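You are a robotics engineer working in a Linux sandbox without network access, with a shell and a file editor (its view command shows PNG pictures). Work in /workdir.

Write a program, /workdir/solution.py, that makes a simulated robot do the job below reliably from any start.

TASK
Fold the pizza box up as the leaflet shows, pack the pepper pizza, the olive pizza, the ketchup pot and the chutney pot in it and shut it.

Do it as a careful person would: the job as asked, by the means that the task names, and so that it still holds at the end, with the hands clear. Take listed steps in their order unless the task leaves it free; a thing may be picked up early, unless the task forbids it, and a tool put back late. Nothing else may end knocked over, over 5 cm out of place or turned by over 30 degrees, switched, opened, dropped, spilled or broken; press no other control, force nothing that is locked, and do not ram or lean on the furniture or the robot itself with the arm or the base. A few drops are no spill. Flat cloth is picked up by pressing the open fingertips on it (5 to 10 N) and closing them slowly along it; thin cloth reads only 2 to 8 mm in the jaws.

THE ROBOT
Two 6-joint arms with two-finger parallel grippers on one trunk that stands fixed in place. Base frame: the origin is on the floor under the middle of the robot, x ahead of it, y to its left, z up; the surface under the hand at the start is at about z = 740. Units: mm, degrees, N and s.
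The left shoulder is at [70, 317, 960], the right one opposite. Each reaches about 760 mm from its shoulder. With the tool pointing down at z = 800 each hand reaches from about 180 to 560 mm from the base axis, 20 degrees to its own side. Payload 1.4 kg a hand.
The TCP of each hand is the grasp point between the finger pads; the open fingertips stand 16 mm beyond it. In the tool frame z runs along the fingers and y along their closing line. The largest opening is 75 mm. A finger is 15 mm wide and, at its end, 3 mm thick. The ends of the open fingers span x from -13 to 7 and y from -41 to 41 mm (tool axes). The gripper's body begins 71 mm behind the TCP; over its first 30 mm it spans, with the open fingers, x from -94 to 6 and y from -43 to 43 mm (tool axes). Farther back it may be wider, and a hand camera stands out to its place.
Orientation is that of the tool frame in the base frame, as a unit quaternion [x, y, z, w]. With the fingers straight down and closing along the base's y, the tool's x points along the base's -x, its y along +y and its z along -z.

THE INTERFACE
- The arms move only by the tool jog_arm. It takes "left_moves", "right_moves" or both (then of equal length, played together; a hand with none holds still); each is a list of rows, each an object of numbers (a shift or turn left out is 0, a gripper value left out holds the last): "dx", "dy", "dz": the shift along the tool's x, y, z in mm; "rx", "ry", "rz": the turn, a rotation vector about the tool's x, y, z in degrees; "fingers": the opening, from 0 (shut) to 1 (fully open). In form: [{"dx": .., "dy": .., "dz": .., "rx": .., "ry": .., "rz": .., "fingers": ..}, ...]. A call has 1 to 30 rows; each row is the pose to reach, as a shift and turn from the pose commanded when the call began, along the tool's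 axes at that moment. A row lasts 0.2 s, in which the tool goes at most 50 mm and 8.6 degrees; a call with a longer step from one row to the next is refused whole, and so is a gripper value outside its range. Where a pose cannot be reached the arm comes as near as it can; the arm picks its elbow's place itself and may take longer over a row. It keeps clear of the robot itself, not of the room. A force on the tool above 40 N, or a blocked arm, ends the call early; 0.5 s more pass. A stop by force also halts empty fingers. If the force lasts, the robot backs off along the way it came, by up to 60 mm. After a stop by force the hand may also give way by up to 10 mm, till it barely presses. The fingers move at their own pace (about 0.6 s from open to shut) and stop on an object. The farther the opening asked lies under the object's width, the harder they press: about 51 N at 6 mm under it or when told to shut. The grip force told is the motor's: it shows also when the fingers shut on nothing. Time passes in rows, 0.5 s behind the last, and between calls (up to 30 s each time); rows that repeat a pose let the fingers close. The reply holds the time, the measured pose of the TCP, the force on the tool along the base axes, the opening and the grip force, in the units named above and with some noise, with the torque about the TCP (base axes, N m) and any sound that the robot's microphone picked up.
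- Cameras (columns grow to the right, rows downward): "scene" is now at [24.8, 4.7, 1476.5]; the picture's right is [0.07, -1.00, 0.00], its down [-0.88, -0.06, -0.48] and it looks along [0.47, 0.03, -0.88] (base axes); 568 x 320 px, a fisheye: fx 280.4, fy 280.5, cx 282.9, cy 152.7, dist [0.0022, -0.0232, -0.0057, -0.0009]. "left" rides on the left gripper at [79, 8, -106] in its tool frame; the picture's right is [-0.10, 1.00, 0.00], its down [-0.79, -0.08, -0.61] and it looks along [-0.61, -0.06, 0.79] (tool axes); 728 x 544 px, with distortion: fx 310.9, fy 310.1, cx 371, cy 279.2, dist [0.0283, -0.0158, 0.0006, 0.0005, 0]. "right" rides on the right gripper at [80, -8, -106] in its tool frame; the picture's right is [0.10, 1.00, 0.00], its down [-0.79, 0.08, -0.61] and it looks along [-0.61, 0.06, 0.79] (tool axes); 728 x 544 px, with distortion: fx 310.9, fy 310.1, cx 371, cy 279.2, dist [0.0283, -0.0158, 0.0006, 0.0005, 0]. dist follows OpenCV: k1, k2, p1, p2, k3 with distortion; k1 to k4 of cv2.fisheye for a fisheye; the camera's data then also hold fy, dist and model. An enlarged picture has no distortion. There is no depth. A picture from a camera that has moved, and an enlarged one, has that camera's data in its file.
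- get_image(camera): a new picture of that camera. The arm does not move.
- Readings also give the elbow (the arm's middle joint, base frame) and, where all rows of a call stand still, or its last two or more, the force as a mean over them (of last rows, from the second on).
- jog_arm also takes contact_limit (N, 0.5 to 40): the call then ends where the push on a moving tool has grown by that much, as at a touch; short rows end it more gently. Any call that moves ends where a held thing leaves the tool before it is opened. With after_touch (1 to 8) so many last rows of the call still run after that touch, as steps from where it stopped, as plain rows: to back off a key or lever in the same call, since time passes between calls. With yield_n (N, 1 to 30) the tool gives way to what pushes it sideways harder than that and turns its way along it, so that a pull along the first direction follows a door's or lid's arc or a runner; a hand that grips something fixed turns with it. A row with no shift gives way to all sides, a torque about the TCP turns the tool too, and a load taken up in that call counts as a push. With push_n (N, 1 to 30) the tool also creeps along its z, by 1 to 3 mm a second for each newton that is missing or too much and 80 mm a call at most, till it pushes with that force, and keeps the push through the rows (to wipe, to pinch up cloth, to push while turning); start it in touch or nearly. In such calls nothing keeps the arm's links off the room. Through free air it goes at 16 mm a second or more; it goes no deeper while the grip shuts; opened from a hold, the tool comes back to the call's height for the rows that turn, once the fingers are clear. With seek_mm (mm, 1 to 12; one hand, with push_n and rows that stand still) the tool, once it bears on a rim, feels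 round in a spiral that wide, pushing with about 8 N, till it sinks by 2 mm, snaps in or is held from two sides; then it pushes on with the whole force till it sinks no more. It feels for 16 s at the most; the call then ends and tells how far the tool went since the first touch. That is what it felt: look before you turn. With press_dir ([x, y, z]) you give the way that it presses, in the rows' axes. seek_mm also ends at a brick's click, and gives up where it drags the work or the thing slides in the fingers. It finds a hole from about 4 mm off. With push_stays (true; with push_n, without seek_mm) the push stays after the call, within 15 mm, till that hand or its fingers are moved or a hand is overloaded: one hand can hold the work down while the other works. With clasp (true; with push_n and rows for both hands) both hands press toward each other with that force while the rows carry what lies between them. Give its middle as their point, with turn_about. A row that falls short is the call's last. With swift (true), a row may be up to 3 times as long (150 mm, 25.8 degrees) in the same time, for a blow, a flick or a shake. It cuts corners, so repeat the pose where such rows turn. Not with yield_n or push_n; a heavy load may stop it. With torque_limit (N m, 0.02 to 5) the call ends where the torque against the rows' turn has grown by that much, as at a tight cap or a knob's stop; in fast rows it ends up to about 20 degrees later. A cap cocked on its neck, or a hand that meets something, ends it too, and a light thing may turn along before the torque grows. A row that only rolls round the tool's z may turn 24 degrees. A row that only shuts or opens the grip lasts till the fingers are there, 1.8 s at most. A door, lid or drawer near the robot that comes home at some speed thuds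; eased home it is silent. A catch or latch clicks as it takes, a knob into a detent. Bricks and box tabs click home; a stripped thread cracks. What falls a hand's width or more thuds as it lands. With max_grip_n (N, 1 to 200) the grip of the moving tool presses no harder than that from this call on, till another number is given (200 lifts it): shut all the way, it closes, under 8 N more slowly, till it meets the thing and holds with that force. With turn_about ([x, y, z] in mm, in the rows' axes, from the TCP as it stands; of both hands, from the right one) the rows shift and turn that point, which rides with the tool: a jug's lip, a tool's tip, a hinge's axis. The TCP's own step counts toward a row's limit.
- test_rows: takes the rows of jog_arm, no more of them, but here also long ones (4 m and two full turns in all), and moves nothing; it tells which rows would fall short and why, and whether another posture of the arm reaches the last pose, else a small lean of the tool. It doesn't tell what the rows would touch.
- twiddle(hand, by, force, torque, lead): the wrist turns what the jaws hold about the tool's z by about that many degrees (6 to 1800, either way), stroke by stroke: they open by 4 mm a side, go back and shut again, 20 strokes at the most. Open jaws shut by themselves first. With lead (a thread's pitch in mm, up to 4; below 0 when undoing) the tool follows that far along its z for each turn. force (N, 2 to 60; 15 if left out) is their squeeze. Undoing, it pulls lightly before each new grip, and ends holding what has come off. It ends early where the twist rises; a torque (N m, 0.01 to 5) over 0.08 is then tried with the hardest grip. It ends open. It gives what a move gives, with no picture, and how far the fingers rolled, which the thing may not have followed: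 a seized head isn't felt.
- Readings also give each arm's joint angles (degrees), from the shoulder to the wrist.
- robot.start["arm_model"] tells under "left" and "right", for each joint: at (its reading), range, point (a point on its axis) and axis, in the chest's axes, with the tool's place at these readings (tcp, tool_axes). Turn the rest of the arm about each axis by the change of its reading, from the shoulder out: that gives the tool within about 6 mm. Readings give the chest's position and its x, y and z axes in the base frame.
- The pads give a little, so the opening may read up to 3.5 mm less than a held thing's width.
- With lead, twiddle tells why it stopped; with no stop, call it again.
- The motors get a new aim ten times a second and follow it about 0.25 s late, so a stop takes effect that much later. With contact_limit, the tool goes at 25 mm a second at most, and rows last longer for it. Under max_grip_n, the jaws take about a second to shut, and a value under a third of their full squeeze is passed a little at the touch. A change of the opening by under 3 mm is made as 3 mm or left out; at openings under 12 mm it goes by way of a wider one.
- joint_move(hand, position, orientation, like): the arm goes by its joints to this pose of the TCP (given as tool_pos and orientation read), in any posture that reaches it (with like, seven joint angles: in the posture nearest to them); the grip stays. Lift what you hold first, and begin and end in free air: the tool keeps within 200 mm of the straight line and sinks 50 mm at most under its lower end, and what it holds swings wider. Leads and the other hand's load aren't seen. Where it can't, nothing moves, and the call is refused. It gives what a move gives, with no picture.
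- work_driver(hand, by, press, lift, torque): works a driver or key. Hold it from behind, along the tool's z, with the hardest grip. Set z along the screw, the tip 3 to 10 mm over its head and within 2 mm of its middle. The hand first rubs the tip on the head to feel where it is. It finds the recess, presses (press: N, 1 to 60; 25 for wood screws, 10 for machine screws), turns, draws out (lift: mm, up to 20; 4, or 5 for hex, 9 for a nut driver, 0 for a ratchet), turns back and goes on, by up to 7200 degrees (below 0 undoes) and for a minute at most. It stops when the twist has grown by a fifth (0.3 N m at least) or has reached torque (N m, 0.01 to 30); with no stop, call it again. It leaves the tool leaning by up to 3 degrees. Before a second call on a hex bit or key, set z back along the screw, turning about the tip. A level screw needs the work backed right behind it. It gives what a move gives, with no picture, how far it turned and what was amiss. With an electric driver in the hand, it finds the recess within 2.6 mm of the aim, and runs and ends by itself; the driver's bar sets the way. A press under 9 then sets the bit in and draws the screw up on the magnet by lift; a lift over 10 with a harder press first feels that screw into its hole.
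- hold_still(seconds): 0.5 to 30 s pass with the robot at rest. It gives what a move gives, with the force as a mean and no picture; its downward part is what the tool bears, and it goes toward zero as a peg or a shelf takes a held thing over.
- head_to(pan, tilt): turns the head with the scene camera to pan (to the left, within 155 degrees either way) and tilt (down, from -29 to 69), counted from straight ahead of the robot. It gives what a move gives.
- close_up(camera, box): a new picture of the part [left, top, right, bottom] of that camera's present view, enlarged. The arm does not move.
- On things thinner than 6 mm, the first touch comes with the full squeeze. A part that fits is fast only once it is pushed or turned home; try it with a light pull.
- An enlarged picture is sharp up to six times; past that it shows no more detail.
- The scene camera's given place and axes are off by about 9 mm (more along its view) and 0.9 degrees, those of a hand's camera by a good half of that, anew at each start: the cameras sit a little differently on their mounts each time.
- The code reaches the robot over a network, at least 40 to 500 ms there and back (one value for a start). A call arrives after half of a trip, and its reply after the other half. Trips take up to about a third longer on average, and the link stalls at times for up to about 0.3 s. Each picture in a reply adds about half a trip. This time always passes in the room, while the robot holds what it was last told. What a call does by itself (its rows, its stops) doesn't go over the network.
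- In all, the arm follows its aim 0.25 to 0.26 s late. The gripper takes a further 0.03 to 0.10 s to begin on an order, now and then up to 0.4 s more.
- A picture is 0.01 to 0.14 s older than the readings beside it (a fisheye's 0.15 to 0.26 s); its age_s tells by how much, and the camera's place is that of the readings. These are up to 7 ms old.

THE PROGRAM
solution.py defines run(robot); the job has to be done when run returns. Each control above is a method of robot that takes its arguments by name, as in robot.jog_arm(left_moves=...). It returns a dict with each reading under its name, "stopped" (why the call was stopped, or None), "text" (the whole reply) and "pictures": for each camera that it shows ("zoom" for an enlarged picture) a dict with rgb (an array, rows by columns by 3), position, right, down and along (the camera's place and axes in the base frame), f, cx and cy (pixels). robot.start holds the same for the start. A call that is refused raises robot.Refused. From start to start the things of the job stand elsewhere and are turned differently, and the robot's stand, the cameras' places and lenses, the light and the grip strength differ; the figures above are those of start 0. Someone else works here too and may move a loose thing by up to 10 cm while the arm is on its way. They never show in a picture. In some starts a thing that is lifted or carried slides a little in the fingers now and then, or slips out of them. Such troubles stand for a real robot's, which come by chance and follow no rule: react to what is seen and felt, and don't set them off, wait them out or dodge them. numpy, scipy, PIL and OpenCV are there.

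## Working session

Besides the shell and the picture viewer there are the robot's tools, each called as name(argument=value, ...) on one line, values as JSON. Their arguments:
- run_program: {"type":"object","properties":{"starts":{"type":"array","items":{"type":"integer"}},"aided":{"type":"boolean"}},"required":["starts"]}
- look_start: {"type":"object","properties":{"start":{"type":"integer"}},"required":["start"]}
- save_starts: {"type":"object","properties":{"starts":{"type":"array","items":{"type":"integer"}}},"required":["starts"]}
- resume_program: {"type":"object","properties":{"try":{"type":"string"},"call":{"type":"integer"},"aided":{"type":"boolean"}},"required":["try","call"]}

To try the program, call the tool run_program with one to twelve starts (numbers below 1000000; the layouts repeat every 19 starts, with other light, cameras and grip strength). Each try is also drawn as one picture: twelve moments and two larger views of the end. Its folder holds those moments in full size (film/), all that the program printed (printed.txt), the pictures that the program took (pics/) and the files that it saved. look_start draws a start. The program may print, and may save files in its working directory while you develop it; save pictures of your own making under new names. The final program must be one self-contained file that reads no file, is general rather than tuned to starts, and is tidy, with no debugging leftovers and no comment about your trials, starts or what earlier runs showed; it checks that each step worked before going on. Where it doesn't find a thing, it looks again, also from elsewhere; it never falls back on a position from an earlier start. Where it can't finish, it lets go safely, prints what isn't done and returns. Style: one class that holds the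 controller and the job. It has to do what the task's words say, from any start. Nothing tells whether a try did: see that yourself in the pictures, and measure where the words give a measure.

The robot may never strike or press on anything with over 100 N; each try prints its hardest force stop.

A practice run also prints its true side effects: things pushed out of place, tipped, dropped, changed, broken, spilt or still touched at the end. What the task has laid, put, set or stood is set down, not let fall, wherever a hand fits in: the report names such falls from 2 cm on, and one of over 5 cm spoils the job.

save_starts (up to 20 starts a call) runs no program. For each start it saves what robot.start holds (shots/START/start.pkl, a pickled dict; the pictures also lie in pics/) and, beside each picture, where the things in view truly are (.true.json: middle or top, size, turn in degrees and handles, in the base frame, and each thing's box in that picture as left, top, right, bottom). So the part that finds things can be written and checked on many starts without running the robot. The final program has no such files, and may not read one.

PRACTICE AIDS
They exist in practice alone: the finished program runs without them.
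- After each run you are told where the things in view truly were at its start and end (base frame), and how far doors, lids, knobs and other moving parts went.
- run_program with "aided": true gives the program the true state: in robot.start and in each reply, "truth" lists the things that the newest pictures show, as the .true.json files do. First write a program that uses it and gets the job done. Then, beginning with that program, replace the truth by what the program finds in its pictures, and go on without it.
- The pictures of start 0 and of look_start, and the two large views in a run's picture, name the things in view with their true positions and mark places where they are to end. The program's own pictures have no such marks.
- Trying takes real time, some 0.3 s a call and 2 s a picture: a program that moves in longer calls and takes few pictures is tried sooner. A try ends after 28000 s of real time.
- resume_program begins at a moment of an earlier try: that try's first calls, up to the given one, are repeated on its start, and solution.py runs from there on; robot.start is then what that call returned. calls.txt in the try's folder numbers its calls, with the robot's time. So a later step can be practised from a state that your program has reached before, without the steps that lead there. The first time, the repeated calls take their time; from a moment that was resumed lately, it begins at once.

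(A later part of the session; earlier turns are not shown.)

run_program(starts=[49,69,72,60,61,32,35,56,74,71,46,39], aided=true)

```text
start 49: the program ran to its end; ended at 2374 s after 1530 calls; force stops 1, the hardest at 40 N; side effects: none; picture: runs/091_start49/film.png
truly, at the start (base frame, mm): pizza box middle [323.0, -77.0, 741.0], turned 136.0 degrees; pepper pizza middle [721.0, 257.0, 755.0], turned -62.0 degrees; pizza box inside top [321.0, -78.0, 743.0], turned 136.0 degrees; olive pizza middle [647.0, 214.0, 755.0], turned -58.0 degrees; ketchup pot middle [534.0, 192.0, 760.0], turned -60.0 degrees; chutney pot middle [573.0, 126.0, 760.0], turned -60.0 degrees; pizza box right side middle [232.0, 11.0, 741.0], turned to 0.0 degrees (shut 90.0, open 0.0); pizza box right back ear middle [147.0, -76.0, 741.0], turned to 0.0 degrees (shut 90.0, open 0.0); pizza box back wall middle [238.0, -165.0, 741.0], turned to -0.0 degrees (shut 90.0, open 0.0); pizza box right front ear middle [317.0, 99.0, 741.0], turned to -0.0 degrees (shut 90.0, open 0.0); pizza box front wall middle [407.0, 10.0, 741.0], turned to -0.0 degrees (shut 90.0, open 0.0); pizza box wall top middle [427.0, 31.0, 741.0], turned to -0.0 degrees (shut 90.0, open 0.0); pizza box left side middle [414.0, -165.0, 741.0], turned to 0.0 degrees (shut 90.0, open 0.0); pizza box inner wall middle [447.0, 51.0, 741.0], turned to 0.0 degrees (shut 90.0, open 0.0); pizza box left back ear middle [329.0, -252.0, 741.0], turned to 0.0 degrees (shut 90.0, open 0.0); pizza box left front ear middle [499.0, -77.0, 741.0], turned to -0.0 degrees (shut 90.0, open 0.0)
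truly, at the end (base frame, mm): pizza box middle [450.0, -3.0, 742.0], turned 147.0 degrees; pepper pizza middle [721.0, 258.0, 755.0], turned -62.0 degrees; pizza box inside top [449.0, -4.0, 743.0], turned 147.0 degrees; olive pizza middle [647.0, 214.0, 755.0], turned -58.0 degrees; ketchup pot middle [534.0, 192.0, 760.0], turned -60.0 degrees; chutney pot middle [573.0, 127.0, 760.0], turned -60.0 degrees; pizza box lid flap middle [263.0, -287.0, 759.0], turned to 57.2 degrees (shut 90.0, open 0.0)
truly, parts that move: pizza box right side turns from 90 (shut) to 0 (open) degrees: 0 at the start, 0 to 147.9 on the way, 89.4 at the end; pizza box right back ear turns from 90 (shut) to 0 (open) degrees: 0 at the start, -33.2 to 144.4 on the way, 85.5 at the end; pizza box back wall turns from 90 (shut) to 0 (open) degrees: -0 at the start, -0.4 to 0.2 on the way, -0 at the end; pizza box right front ear turns from 90 (shut) to 0 (open) degrees: -0 at the start, -27.1 to 143.4 on the way, 89.6 at the end; pizza box front wall turns from 90 (shut) to 0 (open) degrees: -0 at the start, -0 to 90.8 on the way, 89.5 at the end; pizza box wall top turns from 90 (shut) to 0 (open) degrees: -0 at the start, -0 to 98.4 on the way, 80.8 at the end; pizza box left side turns from 90 (shut) to 0 (open) degrees: 0 at the start, 0 to 157.9 on the way, 89 at the end; pizza box inner wall turns from 90 (shut) to 0 (open) degrees: 0 at the start, -1.1 to 109.8 on the way, 98.2 at the end
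fold the right side: the arm was stopped: stopped in row 3 (right hand): the force on the tool passed its limit at 40 N (the readings are from after the stop); the commanded pose is now the measured one
Not done: fold the right wing; pack the pepper pizza; pack the olive pizza; pack the ketchup pot; pack the chutney pot; raise the back wall; shut the lid; press the lid home

start 69: the program ran to its end; ended at 2083 s after 1036 calls; force stops 0; side effects: none; picture: runs/091_start69/film.png
truly, at the start (base frame, mm): pizza box middle [360.0, -79.0, 741.0], turned 134.0 degrees; pepper pizza middle [713.0, -39.0, 755.0], turned -149.0 degrees; pizza box inside top [359.0, -80.0, 743.0], turned 134.0 degrees; olive pizza middle [666.0, 33.0, 755.0], turned -145.0 degrees; ketchup pot middle [638.0, 144.0, 760.0], turned -147.0 degrees; chutney pot middle [575.0, 102.0, 760.0], turned -147.0 degrees; pizza box back wall middle [273.0, -164.0, 741.0], turned to -0.0 degrees (shut 90.0, open 0.0); pizza box right front ear middle [359.0, 97.0, 741.0], turned to -0.0 degrees (shut 90.0, open 0.0); pizza box right back ear middle [185.0, -73.0, 741.0], turned to 0.0 degrees (shut 90.0, open 0.0); pizza box left back ear middle [362.0, -254.0, 741.0], turned to 0.0 degrees (shut 90.0, open 0.0); pizza box right side middle [272.0, 12.0, 741.0], turned to 0.0 degrees (shut 90.0, open 0.0); pizza box left side middle [449.0, -169.0, 741.0], turned to 0.0 degrees (shut 90.0, open 0.0); pizza box lid middle [190.0, -246.0, 741.0], turned to 0.0 degrees (shut 90.0, open 0.0); pizza box front wall middle [447.0, 6.0, 741.0], turned to -0.0 degrees (shut 90.0, open 0.0); pizza box right lid wing middle [106.0, -165.0, 741.0], turned to 0.0 degrees (shut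 90.0, open 0.0); pizza box left lid wing middle [269.0, -331.0, 741.0], turned to 0.0 degrees (shut 90.0, open 0.0)
truly, at the end (base frame, mm): pizza box middle [380.0, 33.0, 741.0], turned 178.0 degrees; box leaflet middle [498.0, -406.0, 873.0], turned -141.0 degrees
truly, parts that move: pizza box back wall turns from 90 (shut) to 0 (open) degrees: -0 at the start, -0.8 to 90.5 on the way, 87.6 at the end; pizza box right front ear turns from 90 (shut) to 0 (open) degrees: -0 at the start, -27.8 to 142 on the way, 89.6 at the end; pizza box right back ear turns from 90 (shut) to 0 (open) degrees: 0 at the start, -35.6 to 144.5 on the way, 89.5 at the end; pizza box left back ear turns from 90 (shut) to 0 (open) degrees: 0 at the start, -73.9 to 144.1 on the way, 89.4 at the end; pizza box right side turns from 90 (shut) to 0 (open) degrees: 0 at the start, 0 to 148.4 on the way, 89.6 at the end; pizza box left side turns from 90 (shut) to 0 (open) degrees: 0 at the start, 0 to 159.4 on the way, 89.7 at the end; pizza box lid turns from 90 (shut) to 0 (open) degrees: 0 at the start, -0.1 to 94.4 on the way, 94.4 at the end; pizza box front wall turns from 90 (shut) to 0 (open) degrees: -0 at the start, -0 to 91.1 on the way, 89.5 at the end
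The box is folded, packed and shut.

start 72: the program ran to its end; ended at 2284 s after 1009 calls; force stops 0; side effects: none; picture: runs/091_start72/film.png
truly, at the start (base frame, mm): pizza box middle [307.0, -143.0, 741.0], turned 116.0 degrees; pepper pizza middle [650.0, 54.0, 755.0], turned -169.0 degrees; pizza box inside top [306.0, -144.0, 743.0], turned 116.0 degrees; olive pizza middle [630.0, 137.0, 755.0], turned -165.0 degrees; ketchup pot middle [642.0, 251.0, 760.0], turned -167.0 degrees; chutney pot middle [568.0, 234.0, 760.0], turned -167.0 degrees; pizza box right side middle [252.0, -30.0, 741.0], turned to 0.0 degrees (shut 90.0, open 0.0); pizza box right back ear middle [143.0, -83.0, 741.0], turned to 0.0 degrees (shut 90.0, open 0.0); pizza box right front ear middle [362.0, 24.0, 741.0], turned to -0.0 degrees (shut 90.0, open 0.0); pizza box back wall middle [198.0, -197.0, 741.0], turned to -0.0 degrees (shut 90.0, open 0.0); pizza box front wall middle [417.0, -90.0, 741.0], turned to -0.0 degrees (shut 90.0, open 0.0); pizza box wall top middle [442.0, -78.0, 741.0], turned to -0.0 degrees (shut 90.0, open 0.0); pizza box inner wall middle [467.0, -65.0, 741.0], turned to 0.0 degrees (shut 90.0, open 0.0); pizza box left side middle [363.0, -257.0, 741.0], turned to 0.0 degrees (shut 90.0, open 0.0); pizza box left back ear middle [254.0, -310.0, 741.0], turned to 0.0 degrees (shut 90.0, open 0.0); pizza box lid middle [93.0, -248.0, 741.0], turned to 0.0 degrees (shut 90.0, open 0.0)
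truly, at the end (base frame, mm): pizza box middle [411.0, 58.0, 741.0], turned 168.0 degrees; chutney pot middle [363.0, 101.0, 759.0], turned 45.0 degrees; box leaflet middle [461.0, -410.0, 873.0], turned -137.0 degrees
truly, parts that move: pizza box right side turns from 90 (shut) to 0 (open) degrees: 0 at the start, 0 to 152.6 on the way, 89.5 at the end; pizza box right back ear turns from 90 (shut) to 0 (open) degrees: 0 at the start, -45.9 to 143.1 on the way, 89.7 at the end; pizza box right front ear turns from 90 (shut) to 0 (open) degrees: -0 at the start, -49.8 to 143.4 on the way, 89.6 at the end; pizza box back wall turns from 90 (shut) to 0 (open) degrees: -0 at the start, -0.6 to 90.5 on the way, 87.8 at the end; pizza box front wall turns from 90 (shut) to 0 (open) degrees: -0 at the start, -0 to 90.5 on the way, 89.5 at the end; pizza box wall top turns from 90 (shut) to 0 (open) degrees: -0 at the start, -0 to 98.3 on the way, 81.4 at the end; pizza box inner wall turns from 90 (shut) to 0 (open) degrees: 0 at the start, 0 to 109.6 on the way, 97.7 at the end; pizza box left side turns from 90 (shut) to 0 (open) degrees: 0 at the start, 0 to 158.1 on the way, 89.5 at the end
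The box is folded, packed and shut.

start 60: the program ran to its end; ended at 2212 s after 1112 calls; force stops 0; side effects: none; picture: runs/091_start60/film.png
truly, at the start (base frame, mm): pizza box middle [327.0, -98.0, 741.0], turned 120.0 degrees; pepper pizza middle [608.0, 298.0, 755.0], turned -3.0 degrees; pizza box inside top [326.0, -99.0, 743.0], turned 120.0 degrees; olive pizza middle [608.0, 212.0, 755.0], turned 1.0 degrees; ketchup pot middle [569.0, 105.0, 760.0], turned -1.0 degrees; chutney pot middle [645.0, 104.0, 760.0], turned -1.0 degrees; pizza box right front ear middle [370.0, 73.0, 741.0], turned to -0.0 degrees (shut 90.0, open 0.0); pizza box back wall middle [222.0, -159.0, 741.0], turned to -0.0 degrees (shut 90.0, open 0.0); pizza box right side middle [264.0, 12.0, 741.0], turned to 0.0 degrees (shut 90.0, open 0.0); pizza box right back ear middle [159.0, -49.0, 741.0], turned to 0.0 degrees (shut 90.0, open 0.0); pizza box front wall middle [433.0, -37.0, 741.0], turned to -0.0 degrees (shut 90.0, open 0.0); pizza box left side middle [391.0, -207.0, 741.0], turned to 0.0 degrees (shut 90.0, open 0.0); pizza box left back ear middle [286.0, -268.0, 741.0], turned to 0.0 degrees (shut 90.0, open 0.0); pizza box lid middle [121.0, -217.0, 741.0], turned to 0.0 degrees (shut 90.0, open 0.0); pizza box wall top middle [457.0, -22.0, 741.0], turned to -0.0 degrees (shut 90.0, open 0.0); pizza box inner wall middle [481.0, -8.0, 741.0], turned to 0.0 degrees (shut 90.0, open 0.0)
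truly, at the end (base frame, mm): pizza box middle [384.0, 120.0, 741.0], turned -177.0 degrees
truly, parts that move: pizza box right front ear turns from 90 (shut) to 0 (open) degrees: -0 at the start, -46.6 to 144.6 on the way, 89.6 at the end; pizza box back wall turns from 90 (shut) to 0 (open) degrees: -0 at the start, -0.8 to 90.5 on the way, 89.3 at the end; pizza box right side turns from 90 (shut) to 0 (open) degrees: 0 at the start, 0 to 152.8 on the way, 89.6 at the end; pizza box right back ear turns from 90 (shut) to 0 (open) degrees: 0 at the start, -28.4 to 144.2 on the way, 89.6 at the end; pizza box front wall turns from 90 (shut) to 0 (open) degrees: -0 at the start, -0 to 90.5 on the way, 89.5 at the end; pizza box left side turns from 90 (shut) to 0 (open) degrees: 0 at the start, 0 to 158.6 on the way, 89.1 at the end; pizza box left back ear turns from 90 (shut) to 0 (open) degrees: 0 at the start, -71.3 to 145.1 on the way, 89.5 at the end; pizza box lid turns from 90 (shut) to 0 (open) degrees: 0 at the start, 0 to 90 on the way, 90 at the end
The box is folded, packed and shut.

start 61: the program ran to its end; ended at 1839 s after 998 calls; force stops 0; side effects: none; picture: runs/091_start61/film.png
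truly, at the start (base frame, mm): pizza box middle [283.0, -137.0, 741.0], turned 130.0 degrees; pepper pizza middle [623.0, 33.0, 755.0], turned -137.0 degrees; pizza box inside top [282.0, -139.0, 743.0], turned 130.0 degrees; olive pizza middle [563.0, 94.0, 755.0], turned -133.0 degrees; ketchup pot middle [514.0, 197.0, 760.0], turned -135.0 degrees; chutney pot middle [460.0, 144.0, 760.0], turned -135.0 degrees; pizza box right front ear middle [295.0, 38.0, 741.0], turned to -0.0 degrees (shut 90.0, open 0.0); pizza box right side middle [201.0, -41.0, 741.0], turned to 0.0 degrees (shut 90.0, open 0.0); pizza box inner wall middle [419.0, -23.0, 741.0], turned to 0.0 degrees (shut 90.0, open 0.0); serving tray middle [550.0, 107.0, 747.0], turned -135.0 degrees; pizza box wall top middle [398.0, -41.0, 741.0], turned to -0.0 degrees (shut 90.0, open 0.0); pizza box front wall middle [376.0, -59.0, 741.0], turned to -0.0 degrees (shut 90.0, open 0.0); pizza box back wall middle [190.0, -216.0, 741.0], turned to -0.0 degrees (shut 90.0, open 0.0); pizza box left side middle [365.0, -234.0, 741.0], turned to 0.0 degrees (shut 90.0, open 0.0); pizza box left front ear middle [458.0, -155.0, 741.0], turned to -0.0 degrees (shut 90.0, open 0.0); pizza box left back ear middle [272.0, -312.0, 741.0], turned to 0.0 degrees (shut 90.0, open 0.0)
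truly, at the end (base frame, mm): pizza box middle [337.0, -32.0, 741.0], turned -180.0 degrees
truly, parts that move: pizza box right front ear turns from 90 (shut) to 0 (open) degrees: -0 at the start, -27.8 to 145.2 on the way, 89.6 at the end; pizza box right side turns from 90 (shut) to 0 (open) degrees: 0 at the start, 0 to 147.7 on the way, 89.4 at the end; pizza box inner wall turns from 90 (shut) to 0 (open) degrees: 0 at the start, 0 to 109.6 on the way, 97.2 at the end; pizza box wall top turns from 90 (shut) to 0 (open) degrees: -0 at the start, -0 to 98.3 on the way, 81.9 at the end; pizza box front wall turns from 90 (shut) to 0 (open) degrees: -0 at the start, -0 to 91.3 on the way, 89.5 at the end; pizza box back wall turns from 90 (shut) to 0 (open) degrees: -0 at the start, -0.6 to 90.5 on the way, 87.6 at the end; pizza box left side turns from 90 (shut) to 0 (open) degrees: 0 at the start, 0 to 158.6 on the way, 90.4 at the end; pizza box left front ear turns from 90 (shut) to 0 (open) degrees: -0 at the start, -71.4 to 130.4 on the way, 89.6 at the end
pack the pepper pizza: no hand can get at it
The box is folded, packed and shut.

start 32: the program ran to its end; ended at 1703 s after 921 calls; force stops 0; side effects: none; picture: runs/091_start32/film.png
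truly, at the start (base frame, mm): pizza box middle [351.0, -171.0, 741.0], turned 138.0 degrees; pepper pizza middle [541.0, 117.0, 755.0], turned 97.0 degrees; pizza box inside top [349.0, -172.0, 743.0], turned 138.0 degrees; olive pizza middle [625.0, 131.0, 755.0], turned 101.0 degrees; ketchup pot middle [738.0, 112.0, 760.0], turned 99.0 degrees; chutney pot middle [726.0, 187.0, 760.0], turned 99.0 degrees; pizza box right side middle [256.0, -87.0, 741.0], turned to 0.0 degrees (shut 90.0, open 0.0); pizza box right front ear middle [337.0, 5.0, 741.0], turned to -0.0 degrees (shut 90.0, open 0.0); pizza box front wall middle [431.0, -80.0, 741.0], turned to -0.0 degrees (shut 90.0, open 0.0); pizza box right back ear middle [176.0, -178.0, 741.0], turned to 0.0 degrees (shut 90.0, open 0.0); pizza box back wall middle [270.0, -262.0, 741.0], turned to -0.0 degrees (shut 90.0, open 0.0); pizza box wall top middle [450.0, -58.0, 741.0], turned to -0.0 degrees (shut 90.0, open 0.0); pizza box inner wall middle [469.0, -38.0, 741.0], turned to 0.0 degrees (shut 90.0, open 0.0); pizza box left side middle [445.0, -255.0, 741.0], turned to 0.0 degrees (shut 90.0, open 0.0); pizza box left front ear middle [527.0, -163.0, 741.0], turned to -0.0 degrees (shut 90.0, open 0.0); pizza box left back ear middle [365.0, -345.0, 741.0], turned to 0.0 degrees (shut 90.0, open 0.0)
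truly, at the end (base frame, mm): pizza box middle [358.0, -58.0, 741.0], turned 166.0 degrees
truly, parts that move: pizza box right side turns from 90 (shut) to 0 (open) degrees: 0 at the start, 0 to 147.7 on the way, 89.7 at the end; pizza box right front ear turns from 90 (shut) to 0 (open) degrees: -0 at the start, -25.9 to 144.1 on the way, 89.6 at the end; pizza box front wall turns from 90 (shut) to 0 (open) degrees: -0 at the start, -0 to 90.6 on the way, 89.5 at the end; pizza box right back ear turns from 90 (shut) to 0 (open) degrees: 0 at the start, -31.9 to 144.6 on the way, 89.4 at the end; pizza box back wall turns from 90 (shut) to 0 (open) degrees: -0 at the start, -0.5 to 90.5 on the way, 87.7 at the end; pizza box wall top turns from 90 (shut) to 0 (open) degrees: -0 at the start, -0 to 98.4 on the way, 81 at the end; pizza box inner wall turns from 90 (shut) to 0 (open) degrees: 0 at the start, 0 to 108.7 on the way, 98 at the end; pizza box left side turns from 90 (shut) to 0 (open) degrees: 0 at the start, 0 to 157.9 on the way, 89.6 at the end
The box is folded, packed and shut.

start 35: the program ran to its end; ended at 2063 s after 999 calls; force stops 0; side effects: none; picture: runs/091_start35/film.png
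truly, at the start (base frame, mm): pizza box middle [350.0, -106.0, 741.0], turned 124.0 degrees; pepper pizza middle [505.0, 109.0, 755.0], turned 136.0 degrees; pizza box inside top [349.0, -107.0, 743.0], turned 124.0 degrees; olive pizza middle [563.0, 173.0, 755.0], turned 140.0 degrees; ketchup pot middle [664.0, 227.0, 760.0], turned 138.0 degrees; chutney pot middle [608.0, 278.0, 760.0], turned 138.0 degrees; pizza box back wall middle [250.0, -175.0, 741.0], turned to -0.0 degrees (shut 90.0, open 0.0); pizza box right side middle [279.0, -1.0, 741.0], turned to 0.0 degrees (shut 90.0, open 0.0); pizza box right front ear middle [380.0, 67.0, 741.0], turned to -0.0 degrees (shut 90.0, open 0.0); pizza box right back ear middle [179.0, -70.0, 741.0], turned to 0.0 degrees (shut 90.0, open 0.0); pizza box front wall middle [451.0, -37.0, 741.0], turned to -0.0 degrees (shut 90.0, open 0.0); pizza box left side middle [422.0, -211.0, 741.0], turned to 0.0 degrees (shut 90.0, open 0.0); pizza box wall top middle [474.0, -21.0, 741.0], turned to -0.0 degrees (shut 90.0, open 0.0); pizza box left back ear middle [321.0, -279.0, 741.0], turned to 0.0 degrees (shut 90.0, open 0.0); pizza box inner wall middle [497.0, -6.0, 741.0], turned to 0.0 degrees (shut 90.0, open 0.0); pizza box left front ear middle [523.0, -141.0, 741.0], turned to -0.0 degrees (shut 90.0, open 0.0)
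truly, at the end (base frame, mm): pizza box middle [346.0, -39.0, 741.0], turned 179.0 degrees
truly, parts that move: pizza box back wall turns from 90 (shut) to 0 (open) degrees: -0 at the start, -0.8 to 90.5 on the way, 87.6 at the end; pizza box right side turns from 90 (shut) to 0 (open) degrees: 0 at the start, 0 to 152.7 on the way, 89.6 at the end; pizza box right front ear turns from 90 (shut) to 0 (open) degrees: -0 at the start, -45.8 to 144 on the way, 89.6 at the end; pizza box right back ear turns from 90 (shut) to 0 (open) degrees: 0 at the start, -52.2 to 143.6 on the way, 89.4 at the end; pizza box front wall turns from 90 (shut) to 0 (open) degrees: -0 at the start, -0 to 90.7 on the way, 89.5 at the end; pizza box left side turns from 90 (shut) to 0 (open) degrees: 0 at the start, 0 to 159.2 on the way, 90.6 at the end; pizza box wall top turns from 90 (shut) to 0 (open) degrees: -0 at the start, -0 to 98.3 on the way, 80.3 at the end; pizza box left back ear turns from 90 (shut) to 0 (open) degrees: 0 at the start, -73.1 to 145.1 on the way, 89.5 at the end
The box is folded, packed and shut.

start 56: the program ran to its end; ended at 1953 s after 1088 calls; force stops 1, the hardest at 40 N; side effects: none; picture: runs/091_start56/film.png
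truly, at the start (base frame, mm): pizza box middle [361.0, -158.0, 741.0], turned 115.0 degrees; pepper pizza middle [542.0, 107.0, 755.0], turned 107.0 degrees; pizza box inside top [360.0, -159.0, 743.0], turned 115.0 degrees; olive pizza middle [623.0, 135.0, 755.0], turned 111.0 degrees; ketchup pot middle [738.0, 135.0, 760.0], turned 109.0 degrees; chutney pot middle [713.0, 206.0, 760.0], turned 109.0 degrees; pizza box right side middle [307.0, -43.0, 741.0], turned to 0.0 degrees (shut 90.0, open 0.0); pizza box right back ear middle [198.0, -95.0, 741.0], turned to 0.0 degrees (shut 90.0, open 0.0); pizza box back wall middle [251.0, -210.0, 741.0], turned to -0.0 degrees (shut 90.0, open 0.0); pizza box right front ear middle [419.0, 8.0, 741.0], turned to -0.0 degrees (shut 90.0, open 0.0); pizza box front wall middle [471.0, -107.0, 741.0], turned to -0.0 degrees (shut 90.0, open 0.0); pizza box wall top middle [497.0, -95.0, 741.0], turned to -0.0 degrees (shut 90.0, open 0.0); pizza box left side middle [415.0, -273.0, 741.0], turned to 0.0 degrees (shut 90.0, open 0.0); pizza box inner wall middle [522.0, -83.0, 741.0], turned to 0.0 degrees (shut 90.0, open 0.0); pizza box left back ear middle [305.0, -324.0, 741.0], turned to 0.0 degrees (shut 90.0, open 0.0); pizza box lid middle [145.0, -259.0, 741.0], turned to -0.0 degrees (shut 90.0, open 0.0)
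truly, at the end (base frame, mm): pizza box middle [393.0, -107.0, 741.0], turned 157.0 degrees
truly, parts that move: pizza box right side turns from 90 (shut) to 0 (open) degrees: 0 at the start, 0 to 158.5 on the way, 89.6 at the end; pizza box right back ear turns from 90 (shut) to 0 (open) degrees: 0 at the start, -70.9 to 143.2 on the way, 90 at the end; pizza box back wall turns from 90 (shut) to 0 (open) degrees: -0 at the start, -1.2 to 90.5 on the way, 87.9 at the end; pizza box right front ear turns from 90 (shut) to 0 (open) degrees: -0 at the start, -67.5 to 143.7 on the way, 89.6 at the end; pizza box front wall turns from 90 (shut) to 0 (open) degrees: -0 at the start, -0 to 90.9 on the way, 89.5 at the end; pizza box wall top turns from 90 (shut) to 0 (open) degrees: -0 at the start, -0 to 98.5 on the way, 80.1 at the end; pizza box left side turns from 90 (shut) to 0 (open) degrees: 0 at the start, 0 to 159.3 on the way, 89.6 at the end; pizza box inner wall turns from 90 (shut) to 0 (open) degrees: 0 at the start, 0 to 110.1 on the way, 98.9 at the end
fold the left side: the arm was stopped: stopped in row 1 (right hand): the force on the tool passed its limit at 40 N (the readings are from after the stop); the commanded pose is now the measured one
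The box is folded, packed and shut.

start 74: the program ran to its end; ended at 1865 s after 912 calls; force stops 0; side effects: none; picture: runs/091_start74/film.png
truly, at the start (base frame, mm): pizza box middle [436.0, -300.0, 741.0], turned 150.0 degrees; pepper pizza middle [511.0, 205.0, 755.0], turned 0.0 degrees; pizza box inside top [435.0, -301.0, 743.0], turned 150.0 degrees; olive pizza middle [514.0, 119.0, 755.0], turned 4.0 degrees; ketchup pot middle [479.0, 10.0, 760.0], turned 2.0 degrees; chutney pot middle [555.0, 13.0, 760.0], turned 2.0 degrees; pizza box right side middle [326.0, -236.0, 741.0], turned to 0.0 degrees (shut 90.0, open 0.0); pizza box right front ear middle [388.0, -130.0, 741.0], turned to -0.0 degrees (shut 90.0, open 0.0); pizza box right back ear middle [266.0, -341.0, 741.0], turned to 0.0 degrees (shut 90.0, open 0.0); pizza box front wall middle [497.0, -194.0, 741.0], turned to -0.0 degrees (shut 90.0, open 0.0); pizza box wall top middle [511.0, -170.0, 741.0], turned to -0.0 degrees (shut 90.0, open 0.0); pizza box back wall middle [375.0, -405.0, 741.0], turned to -0.0 degrees (shut 90.0, open 0.0); blue t-shirt middle [513.0, 449.0, 772.0], its own corners (two of the hem, then the upper outer ends) [[434.0, 445.0, 741.0], [506.0, 453.0, 741.0], [562.0, 351.0, 741.0], [458.0, 526.0, 741.0]], the middle of its top edge [597.0, 427.0, 745.0], 20% lying open; pizza box inner wall middle [525.0, -146.0, 741.0], turned to 0.0 degrees (shut 90.0, open 0.0); pizza box left side middle [546.0, -363.0, 741.0], turned to 0.0 degrees (shut 90.0, open 0.0); pizza box right lid wing middle [214.0, -450.0, 741.0], turned to 0.0 degrees (shut 90.0, open 0.0)
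truly, at the end (base frame, mm): pizza box middle [339.0, -67.0, 741.0], turned -167.0 degrees; pepper pizza middle [376.0, -100.0, 754.0], turned 14.0 degrees; pizza box inside top [339.0, -69.0, 743.0], turned -167.0 degrees; olive pizza middle [514.0, 119.0, 755.0], turned 4.0 degrees; ketchup pot middle [502.0, 63.0, 760.0], turned 0.0 degrees; chutney pot middle [555.0, 13.0, 760.0], turned 2.0 degrees; pizza box right lid wing middle [302.0, -324.0, 761.0], turned to 96.7 degrees (shut 90.0, open 0.0); pizza box lid flap middle [417.0, -398.0, 760.0], turned to 61.0 degrees (shut 90.0, open 0.0); pizza box lid middle [393.0, -299.0, 741.0], turned to -0.0 degrees (shut 90.0, open 0.0)
truly, parts that move: pizza box right side turns from 90 (shut) to 0 (open) degrees: 0 at the start, 0 to 160 on the way, 88.8 at the end; pizza box right front ear turns from 90 (shut) to 0 (open) degrees: -0 at the start, -75.8 to 143.1 on the way, 89.6 at the end; pizza box right back ear turns from 90 (shut) to 0 (open) degrees: 0 at the start, -75.8 to 144.4 on the way, 85 at the end; pizza box front wall turns from 90 (shut) to 0 (open) degrees: -0 at the start, -0 to 90.5 on the way, 89.5 at the end; pizza box wall top turns from 90 (shut) to 0 (open) degrees: -0 at the start, -0 to 98.5 on the way, 82.4 at the end; pizza box back wall turns from 90 (shut) to 0 (open) degrees: -0 at the start, -1.3 to 0.5 on the way, 0 at the end; pizza box inner wall turns from 90 (shut) to 0 (open) degrees: 0 at the start, 0 to 109.2 on the way, 96.7 at the end; pizza box left side turns from 90 (shut) to 0 (open) degrees: 0 at the start, 0 to 159 on the way, 90.3 at the end
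pack the olive pizza: no hand can get at it
pack the olive pizza: no hand can get at it
pack the olive pizza: no hand can get at it
pack the olive pizza: no hand can get at it
pack the olive pizza: no hand can get at it
pack the olive pizza: no hand can get at it
pack the olive pizza: no hand can get at it
Not done: pack the olive pizza; pack the ketchup pot; pack the chutney pot; raise the back wall; shut the lid; press the lid home

start 71: the program ran to its end; ended at 1868 s after 955 calls; force stops 0; side effects: none; picture: runs/091_start71/film.png
truly, at the start (base frame, mm): pizza box middle [387.0, -235.0, 741.0], turned 176.0 degrees; pepper pizza middle [515.0, 113.0, 755.0], turned -111.0 degrees; pizza box inside top [387.0, -237.0, 743.0], turned 176.0 degrees; olive pizza middle [434.0, 141.0, 755.0], turned -107.0 degrees; ketchup pot middle [344.0, 212.0, 760.0], turned -109.0 degrees; chutney pot middle [320.0, 140.0, 760.0], turned -109.0 degrees; pizza box front wall middle [395.0, -113.0, 741.0], turned to -0.0 degrees (shut 90.0, open 0.0); pizza box wall top middle [397.0, -85.0, 741.0], turned to -0.0 degrees (shut 90.0, open 0.0); pizza box right side middle [260.0, -226.0, 741.0], turned to -0.0 degrees (shut 90.0, open 0.0); pizza box right front ear middle [269.0, -104.0, 741.0], turned to -0.0 degrees (shut 90.0, open 0.0); pizza box inner wall middle [399.0, -57.0, 741.0], turned to 0.0 degrees (shut 90.0, open 0.0); blue t-shirt middle [513.0, 549.0, 772.0], its own corners (two of the hem, then the upper outer ends) [[434.0, 545.0, 741.0], [506.0, 553.0, 741.0], [562.0, 451.0, 741.0], [458.0, 626.0, 741.0]], the middle of its top edge [597.0, 527.0, 745.0], 20% lying open; pizza box left side middle [513.0, -244.0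, 741.0], turned to 0.0 degrees (shut 90.0, open 0.0); pizza box left front ear middle [521.0, -121.0, 741.0], turned to -0.0 degrees (shut 90.0, open 0.0); pizza box back wall middle [378.0, -356.0, 741.0], turned to -0.0 degrees (shut 90.0, open 0.0); pizza box right back ear middle [252.0, -347.0, 741.0], turned to 0.0 degrees (shut 90.0, open 0.0)
truly, at the end (base frame, mm): pizza box middle [358.0, -67.0, 741.0], turned 166.0 degrees
truly, parts that move: pizza box front wall turns from 90 (shut) to 0 (open) degrees: -0 at the start, -0 to 90.5 on the way, 89.5 at the end; pizza box wall top turns from 90 (shut) to 0 (open) degrees: -0 at the start, -0.3 to 98.3 on the way, 81.7 at the end; pizza box right side turns from 90 (shut) to 0 (open) degrees: -0 at the start, -0 to 152.9 on the way, 89.2 at the end; pizza box right front ear turns from 90 (shut) to 0 (open) degrees: -0 at the start, -47.3 to 143.1 on the way, 89.6 at the end; pizza box inner wall turns from 90 (shut) to 0 (open) degrees: 0 at the start, -0.7 to 110.5 on the way, 97.4 at the end; pizza box left side turns from 90 (shut) to 0 (open) degrees: 0 at the start, 0 to 158 on the way, 89.2 at the end; pizza box left front ear turns from 90 (shut) to 0 (open) degrees: -0 at the start, -69.1 to 144.2 on the way, 89.6 at the end; pizza box back wall turns from 90 (shut) to 0 (open) degrees: -0 at the start, -0.6 to 90.5 on the way, 87.7 at the end
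The box is folded, packed and shut.

start 46: the program ran to its end; ended at 2026 s after 1054 calls; force stops 0; side effects: none; picture: runs/091_start46/film.png
truly, at the start (base frame, mm): pizza box middle [340.0, -9.0, 741.0], turned 137.0 degrees; pepper pizza middle [720.0, -13.0, 755.0], turned 178.0 degrees; pizza box inside top [338.0, -10.0, 743.0], turned 137.0 degrees; olive pizza middle [719.0, 73.0, 755.0], turned -178.0 degrees; ketchup pot middle [757.0, 181.0, 760.0], turned -180.0 degrees; chutney pot middle [681.0, 181.0, 760.0], turned -180.0 degrees; pizza box right front ear middle [331.0, 167.0, 741.0], turned to -0.0 degrees (shut 90.0, open 0.0); pizza box back wall middle [256.0, -98.0, 741.0], turned to -0.0 degrees (shut 90.0, open 0.0); pizza box wall top middle [442.0, 100.0, 741.0], turned to -0.0 degrees (shut 90.0, open 0.0); pizza box inner wall middle [461.0, 121.0, 741.0], turned to 0.0 degrees (shut 90.0, open 0.0); pizza box front wall middle [423.0, 80.0, 741.0], turned to -0.0 degrees (shut 90.0, open 0.0); pizza box left back ear middle [349.0, -184.0, 741.0], turned to 0.0 degrees (shut 90.0, open 0.0); pizza box right side middle [247.0, 77.0, 741.0], turned to 0.0 degrees (shut 90.0, open 0.0); pizza box left side middle [432.0, -96.0, 741.0], turned to 0.0 degrees (shut 90.0, open 0.0); pizza box lid middle [177.0, -183.0, 741.0], turned to 0.0 degrees (shut 90.0, open 0.0); pizza box left lid wing middle [259.0, -265.0, 741.0], turned to 0.0 degrees (shut 90.0, open 0.0)
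truly, at the end (base frame, mm): pizza box middle [451.0, 151.0, 741.0], turned 162.0 degrees
truly, parts that move: pizza box right front ear turns from 90 (shut) to 0 (open) degrees: -0 at the start, -68.7 to 144.4 on the way, 89.6 at the end; pizza box back wall turns from 90 (shut) to 0 (open) degrees: -0 at the start, -0.2 to 90.5 on the way, 87.6 at the end; pizza box wall top turns from 90 (shut) to 0 (open) degrees: -0 at the start, -0 to 98.2 on the way, 82 at the end; pizza box inner wall turns from 90 (shut) to 0 (open) degrees: 0 at the start, 0 to 109 on the way, 97.1 at the end; pizza box front wall turns from 90 (shut) to 0 (open) degrees: -0 at the start, -0 to 90.5 on the way, 89.5 at the end; pizza box left back ear turns from 90 (shut) to 0 (open) degrees: 0 at the start, -73.3 to 145.3 on the way, 89.6 at the end; pizza box right side turns from 90 (shut) to 0 (open) degrees: 0 at the start, 0 to 158.4 on the way, 89.4 at the end; pizza box left side turns from 90 (shut) to 0 (open) degrees: 0 at the start, 0 to 159.2 on the way, 89.4 at the end
turn in the left front ear: the arm was stopped: left hand out of reach, approached as far as the arm can: row 1 (row 1: joint 6 at its end (1 is at the shoulder); short by 5.0 mm and 5.0 degrees)
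turn in the right back ear: the arm was stopped: left hand out of reach, approached as far as the arm can: row 1 (row 1: joint 6 at its end (1 is at the shoulder); short by 7.0 mm and 5.0 degrees)
The box is folded, packed and shut.

start 39: the program ran to its end; ended at 2089 s after 1063 calls; force stops 0; side effects: none; picture: runs/091_start39/film.png
truly, at the start (base frame, mm): pizza box middle [336.0, -200.0, 741.0], turned 153.0 degrees; pepper pizza middle [398.0, 214.0, 755.0], turned 68.0 degrees; pizza box inside top [335.0, -202.0, 743.0], turned 153.0 degrees; olive pizza middle [478.0, 184.0, 755.0], turned 72.0 degrees; ketchup pot middle [566.0, 111.0, 760.0], turned 70.0 degrees; chutney pot middle [593.0, 182.0, 760.0], turned 70.0 degrees; blue t-shirt middle [413.0, 549.0, 772.0], its own corners (two of the hem, then the upper outer ends) [[334.0, 545.0, 741.0], [406.0, 553.0, 741.0], [462.0, 451.0, 741.0], [358.0, 626.0, 741.0]], the middle of its top edge [497.0, 527.0, 745.0], 20% lying open; pizza box front wall middle [392.0, -92.0, 741.0], turned to -0.0 degrees (shut 90.0, open 0.0); pizza box right front ear middle [280.0, -33.0, 741.0], turned to -0.0 degrees (shut 90.0, open 0.0); pizza box right side middle [223.0, -142.0, 741.0], turned to 0.0 degrees (shut 90.0, open 0.0); pizza box wall top middle [405.0, -67.0, 741.0], turned to -0.0 degrees (shut 90.0, open 0.0); pizza box inner wall middle [418.0, -42.0, 741.0], turned to 0.0 degrees (shut 90.0, open 0.0); pizza box left front ear middle [504.0, -150.0, 741.0], turned to -0.0 degrees (shut 90.0, open 0.0); pizza box back wall middle [280.0, -308.0, 741.0], turned to -0.0 degrees (shut 90.0, open 0.0); pizza box left side middle [448.0, -258.0, 741.0], turned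 to 0.0 degrees (shut 90.0, open 0.0); pizza box left back ear middle [392.0, -366.0, 741.0], turned to 0.0 degrees (shut 90.0, open 0.0)
truly, at the end (base frame, mm): pizza box middle [418.0, -38.0, 741.0], turned 163.0 degrees; blue t-shirt middle [413.0, 549.0, 772.0], its own corners (two of the hem, then the upper outer ends) [[334.0, 545.0, 741.0], [406.0, 553.0, 741.0], [462.0, 451.0, 741.0], [358.0, 626.0, 741.0]], the middle of its top edge [497.0, 527.0, 745.0], 20% lying open
truly, parts that move: pizza box front wall turns from 90 (shut) to 0 (open) degrees: -0 at the start, -0 to 90.5 on the way, 89.5 at the end; pizza box right front ear turns from 90 (shut) to 0 (open) degrees: -0 at the start, -25.7 to 143.1 on the way, 89.6 at the end; pizza box right side turns from 90 (shut) to 0 (open) degrees: 0 at the start, 0 to 147.3 on the way, 89.5 at the end; pizza box wall top turns from 90 (shut) to 0 (open) degrees: -0 at the start, -0 to 98.4 on the way, 80.7 at the end; pizza box inner wall turns from 90 (shut) to 0 (open) degrees: 0 at the start, 0 to 110.3 on the way, 98.4 at the end; pizza box left front ear turns from 90 (shut) to 0 (open) degrees: -0 at the start, -30.3 to 145.8 on the way, 89.6 at the end; pizza box back wall turns from 90 (shut) to 0 (open) degrees: -0 at the start, -0.8 to 90.5 on the way, 87.6 at the end; pizza box left side turns from 90 (shut) to 0 (open) degrees: 0 at the start, 0 to 147.3 on the way, 90.2 at the end
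The box is folded, packed and shut.
```

```bash
cd /workdir && cat tmp/g; grep -E "LOOKED|plan|slide |TROUBLE|MISS" runs/091_start49/log.txt | grep -v "slide:" | sed -n '18,80p' | cut -c1-230
```

```text
#!/bin/bash
# g RUN_startN from to [egrep pattern] : compact log between call numbers
awk -v a=$2 -v b=$3 '{n=substr($1,2)+0; if(n>=a&&n<=b) print}' /workdir/runs/$1/log.txt | grep -v -e '   B' -e '^\[[0-9 s]*\] KEY jog_arm stopped' -e 'stops so far' -e '] snap' -e '] SAVED' -e '   outer' | grep -E "${4:-.}" | sed -E 's/^\[([0-9]+) [0-9]+s\]/\1/; s/ tip / /; s/np.float64//g; s/array//g; s/; the commanded pose is now the measured one//; s/, approached as far as the arm can//; s/ lag \[[^]]*\]//; s/\[ +/[/g; s/ +/ /g; s/\. / /g; s/\.\]/]/g; s/ cpu [0-9]+//; s/stopped in row//; s/ \(1 is at the shoulder\)//' | cut -c1-${5:-170}
[267 556s] LOOKED turn in the right front ear RS=88 RBE=-16 RFE=85 LS=85 LBE=-38 LFE=85 box[348. -66. 127.] SEEN RS87 RFE88 RBE-24 LS88 LFE86 LBE-40
[267 556s] slide lock the front wall [375.5 -76.1 144.1] box [356.8 -66.7 126.9] cpu 86
[284 594s] plan lock the front wall l{'x': 20, 'lean': -26, 'flip': -1} r{'spot': [-55.0, 48.0, 3.0]} box [376.  -75.5 144.5] cpu 91
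[354 709s] LOOKED lock the front wall RS=90 RBE=-16 RFE=90 FW=90 WT=81 LS=91 IW=98 LBE=-38 LFE=90 box[368. -75. 144.] SEEN FW90 WT84 IW96 RS90 RFE90 RBE-23 LS90 LFE90 LBE-39
[354 709s] slide turn in the left back ear [ 379.6 -109.8  134.4] box [375.8 -75.  144.7] cpu 105
[367 748s] plan turn in the left back ear r{'flip': 1, 'lean': 0, 'most': 145, 'askew': 0} l{'spot': [55.0, 0.0, 3.0]} box [ 382.2 -107.4  135.1] cpu 110
[396 815s] LOOKED turn in the left back ear RS=90 RBE=-16 RFE=90 FW=90 WT=81 LS=89 IW=98 LBE=87 LFE=90 box[ 375. -109.  135.] SEEN FW90 WT84 IW96 RS90 RFE90 RBE-21 LS90 LFE90 LBE87
[396 815s] slide turn in the right back ear [450.   -8.6 118.2] box [ 383.6 -108.4  135.7] cpu 126
[412 856s] plan turn in the right back ear l{'flip': -1, 'lean': -24, 'most': 145, 'askew': 24} r{'spot': [-55.0, 0.0, 3.0]} box [450.9 -10.1 118.5] cpu 131
[440 922s] LOOKED turn in the right back ear RS=89 RBE=86 RFE=90 FW=90 WT=81 LS=89 IW=98 LBE=86 LFE=90 box[442. -10. 118.] SEEN FW90 WT84 IW96 RS90 RFE90 RBE86 LS90 LFE90 LBE87
[440 922s] slide fold the flap [367.7  48.  158.8] box [450.6  -9.7 118.4] cpu 139
[456 954s] plan fold the flap r{'lean': 13, 'flip': 1}  box [372.3  48.7 159.4] cpu 143
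[572 1089s] LOOKED fold the flap RS=89 RBE=86 RFE=90 FW=90 WT=81 LS=89 IW=98 LBE=86 LFE=90 F=58 box[364.  38. 160.] SEEN FW90 WT84 IW96 F58 RS90 RFE90 RBE86 LS90 LFE90 LBE87
[572 1089s] plan fold the left wing r{'lean': 0, 'flip': 1}  box [371.9  38.2 160.1] cpu 151
[684 1251s] LOOKED fold the left wing RS=89 RBE=86 RFE=90 FW=90 WT=81 LS=89 IW=98 LBE=86 LFE=90 LW=97 F=58 box[354.  44. 159.] SEEN FW90 WT84 IW96 F58 RS90 RFE90 RBE86 LS90 LFE90 LBE87 LW97
[684 1251s] slide fold the right wing [467.2 -15.7 147.5] box [361.7  44.3 159.1] cpu 163
[702 1288s] plan fold the right wing r{'lean': 13, 'flip': -1}  box [469.6 -17.5 147.6] cpu 168
[819 1429s] LOOKED fold the right wing RS=89 RBE=86 RFE=90 FW=90 WT=81 LS=89 IW=98 LBE=86 LFE=90 LW=97 F=57 box[456.  -3. 145.] SEEN FW90 WT84 IW96 F58 RS90 RFE90 RBE86 RW6 LS90 LFE90 LBE87 LW97
[819 1429s] plan fold the right wing r{'lean': 13, 'flip': -1}  box [463.4  -3.  145. ] cpu 181
[926 1565s] LOOKED fold the right wing RS=89 RBE=86 RFE=90 FW=90 WT=81 LS=89 IW=98 LBE=86 LFE=90 LW=97 F=57 box[449.  10. 143.] SEEN FW90 WT84 IW96 F58 RS90 RFE90 RBE86 RW7 LS90 LFE90 LBE87 LW98
[926 1565s] slide fold the right wing [472.2 -35.2 142.4] box [456.3  10.3 143.1] cpu 193
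[942 1599s] plan fold the right wing r{'lean': 13, 'flip': -1}  box [474.2 -35.6 142.6] cpu 197
[1051 1733s] LOOKED fold the right wing RS=89 RBE=86 RFE=90 FW=90 WT=81 LS=89 IW=98 LBE=86 LFE=90 LW=97 F=57 box[462. -23. 141.] SEEN FW90 WT84 IW96 F58 RS90 RFE90 RBE86 RW6 LS90 LFE90 LBE87 LW98
[1051 1733s] slide fold the right wing [472.3 -40.6 143.4] box [470.5 -22.4 141. ] cpu 209
[1068 1767s] plan fold the right wing r{'lean': 13, 'flip': -1}  box [474.4 -41.1 143.5] cpu 213
[1178 1902s] LOOKED fold the right wing RS=89 RBE=86 RFE=90 FW=90 WT=81 LS=89 IW=98 LBE=86 LFE=90 LW=97 F=57 box[461. -26. 141.] SEEN FW90 WT84 IW96 F57 RS90 RFE90 RBE86 RW7 LS90 LFE90 LBE87 LW98
[1178 1902s] slide fold the right wing [483.1 -27.3 141.9] box [469.  -25.5 141.7] cpu 226
[1195 1938s] plan fold the right wing r{'lean': 13, 'flip': -1}  box [482.8 -30.  141.8] cpu 231
[1307 2074s] LOOKED fold the right wing RS=89 RBE=86 RFE=90 FW=90 WT=81 LS=89 IW=98 LBE=86 LFE=90 LW=97 F=57 box[469. -17. 140.] SEEN FW90 WT84 IW96 F57 RS90 RFE90 RBE86 RW6 LS90 LFE90 LBE87 LW98
[1307 2074s] plan fold the right wing r{'lean': 13, 'flip': -1}  box [476.7 -16.3 140. ] cpu 243
[1394 2187s] MISS 179 right 11.0 [-3.3  5.4  1.7 -1. ] {'RW': 10} {'RW': (0, 10)} 78
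[1408 2204s] LOOKED fold the right wing RS=89 RBE=86 RFE=90 FW=90 WT=81 LS=89 IW=98 LBE=86 LFE=90 LW=97 F=57 box[468.  -3. 138.] SEEN FW90 WT84 IW96 F57 RS90 RFE90 RBE86 RW8 LS90 LFE90 LBE87 LW98
[1408 2204s] slide fold the right wing [456.4 -12.  149.1] box [475.7  -2.6 138.6] cpu 257
[1424 2241s] plan fold the right wing r{'lean': 13, 'flip': -1}  box [459.2 -12.2 149.2] cpu 262
[1530 2373s] LOOKED fold the right wing RS=89 RBE=86 RFE=90 FW=90 WT=81 LS=89 IW=98 LBE=86 LFE=90 LW=97 F=57 box[450.  -3. 147.] SEEN FW90 WT84 IW96 F58 RS90 RFE90 RBE86 RW6 LS90 LFE90 LBE87 LW98
```

```bash
cd /workdir && grep -E "LOOKED|plan|slide |tray|TROUBLE|MISS|thing|KEPT|LOST" runs/091_start74/log.txt | grep -v "slide:" | awk '/pack the pepper/{f=1} f' | head -50 | cut -c1-230
```

```text
[852 1700s] slide pack the pepper pizza [337.9 -64.6 193.7] box [ 317.  -187.7  195.8] cpu 203
[867 1742s] tray seen scene 0.3 [-1.3 -0.5]
[868 1742s] thing 124 scene pepper pizza 0.79 [-1.2 -1.6]
[868 1742s] thing 124 scene olive pizza 0.74 [-1.  -1.7]
[868 1742s] thing 124 scene ketchup pot 0.85 [-1.8 -0.9]
[868 1742s] thing 124 scene chutney pot 0.93 [-1.  -1.5]
[868 1742s] thing 125 scene chutney pot 0.22 [-93.2 -16.5]
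[870 1742s] tray seen scene 0.3 [-1.3 -0.5]
[871 1742s] thing 127 scene pepper pizza 0.79 [-1.2 -1.6]
[871 1742s] thing 127 scene olive pizza 0.74 [-1.  -1.7]
[871 1742s] thing 127 scene ketchup pot 0.85 [-1.8 -0.9]
[871 1742s] thing 127 scene chutney pot 0.93 [-1.  -1.5]
[871 1742s] thing 128 scene chutney pot 0.22 [-93.3 -16.6]
[871 1742s] plan pack the pepper pizza l{'spot': [-0.8, 0.0, 10.8], 'lean': -10} box [338.4 -67.1 193.6] cpu 209
[874 1754s] thing 129 left pepper pizza 0.66 [-4.7  2.6]
[887 1782s] KEPT pepper pizza
[890 1788s] tray seen scene 0.31 [-1.3 -0.5]
[891 1788s] thing 131 scene pepper pizza 0.53 [136.3 217.8]
[891 1788s] thing 132 scene pepper pizza 0.76 [-1.5 -1. ]
[891 1788s] thing 131 scene olive pizza 0.74 [-1.  -1.7]
[891 1788s] thing 132 scene olive pizza 0.25 [-147.8 -216.3]
[891 1788s] thing 131 scene ketchup pot 0.85 [-1.8 -0.9]
[891 1788s] thing 131 scene chutney pot 0.92 [-1.  -1.5]
[891 1788s] thing 132 scene chutney pot 0.22 [-93.3 -14.5]
[891 1788s] LOOKED pack the pepper pizza RS=89 RFE=90 RBE=85 FW=90 WT=82 IW=97 LS=90 RW=97 LFE=90 LW=97 F=61 LBE=84 box[ 339.  -67. -167.] SEEN FW90 WT84 IW96 F64 RS90 RFE90 RBE85 RW97 LS90 LFE90 LBE83 LW99
[891 1788s] TROUBLE Trouble('no hand can get at it')
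[893 1788s] tray seen scene 0.31 [-1.3 -0.5]
[894 1788s] thing 134 scene pepper pizza 0.53 [136.3 217.8]
[894 1788s] thing 135 scene pepper pizza 0.76 [-1.5 -1. ]
[894 1788s] thing 134 scene olive pizza 0.74 [-1.  -1.7]
[894 1788s] thing 135 scene olive pizza 0.25 [-147.9 -216.3]
[894 1788s] thing 134 scene ketchup pot 0.85 [-1.8 -0.9]
[894 1788s] thing 134 scene chutney pot 0.92 [-1.  -1.5]
[894 1788s] thing 135 scene chutney pot 0.22 [-93.3 -16.6]
[894 1788s] LOOKED pack the olive pizza RS=89 RFE=90 RBE=85 FW=90 WT=82 IW=97 LS=90 RW=97 LFE=90 LW=97 F=61 LBE=84 box[ 339.  -67. -167.] SEEN FW90 WT84 IW96 F65 RS90 RFE90 RBE85 RW97 LS90 LFE90 LBE82 LW99
[894 1788s] TROUBLE Trouble('no hand can get at it')
[896 1788s] tray seen scene 0.31 [-1.3 -0.5]
[897 1788s] thing 137 scene pepper pizza 0.53 [136.3 217.8]
[897 1788s] thing 138 scene pepper pizza 0.76 [-1.5 -1. ]
[897 1788s] thing 137 scene olive pizza 0.74 [-1.  -1.7]
[897 1788s] thing 138 scene olive pizza 0.25 [-147.8 -216.3]
[897 1788s] thing 137 scene ketchup pot 0.85 [-1.8 -0.9]
[897 1788s] thing 137 scene chutney pot 0.92 [-1.  -1.5]
[897 1788s] thing 138 scene chutney pot 0.22 [-93.3 -16.6]
[897 1788s] LOOKED pack the olive pizza RS=89 RFE=90 RBE=85 FW=90 WT=82 IW=97 LS=90 RW=97 LFE=90 LW=97 F=61 LBE=84 box[ 339.  -67. -167.] SEEN FW90 WT84 IW96 F65 RS90 RFE90 RBE85 RW97 LS90 LFE90 LBE82 LW99
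[897 1788s] TROUBLE Trouble('no hand can get at it')
[899 1788s] tray seen scene 0.31 [-1.3 -0.5]
[900 1788s] thing 140 scene pepper pizza 0.53 [136.3 217.8]
[900 1788s] thing 141 scene pepper pizza 0.76 [-1.5 -1. ]
[900 1788s] thing 140 scene olive pizza 0.74 [-1.  -1.7]
```

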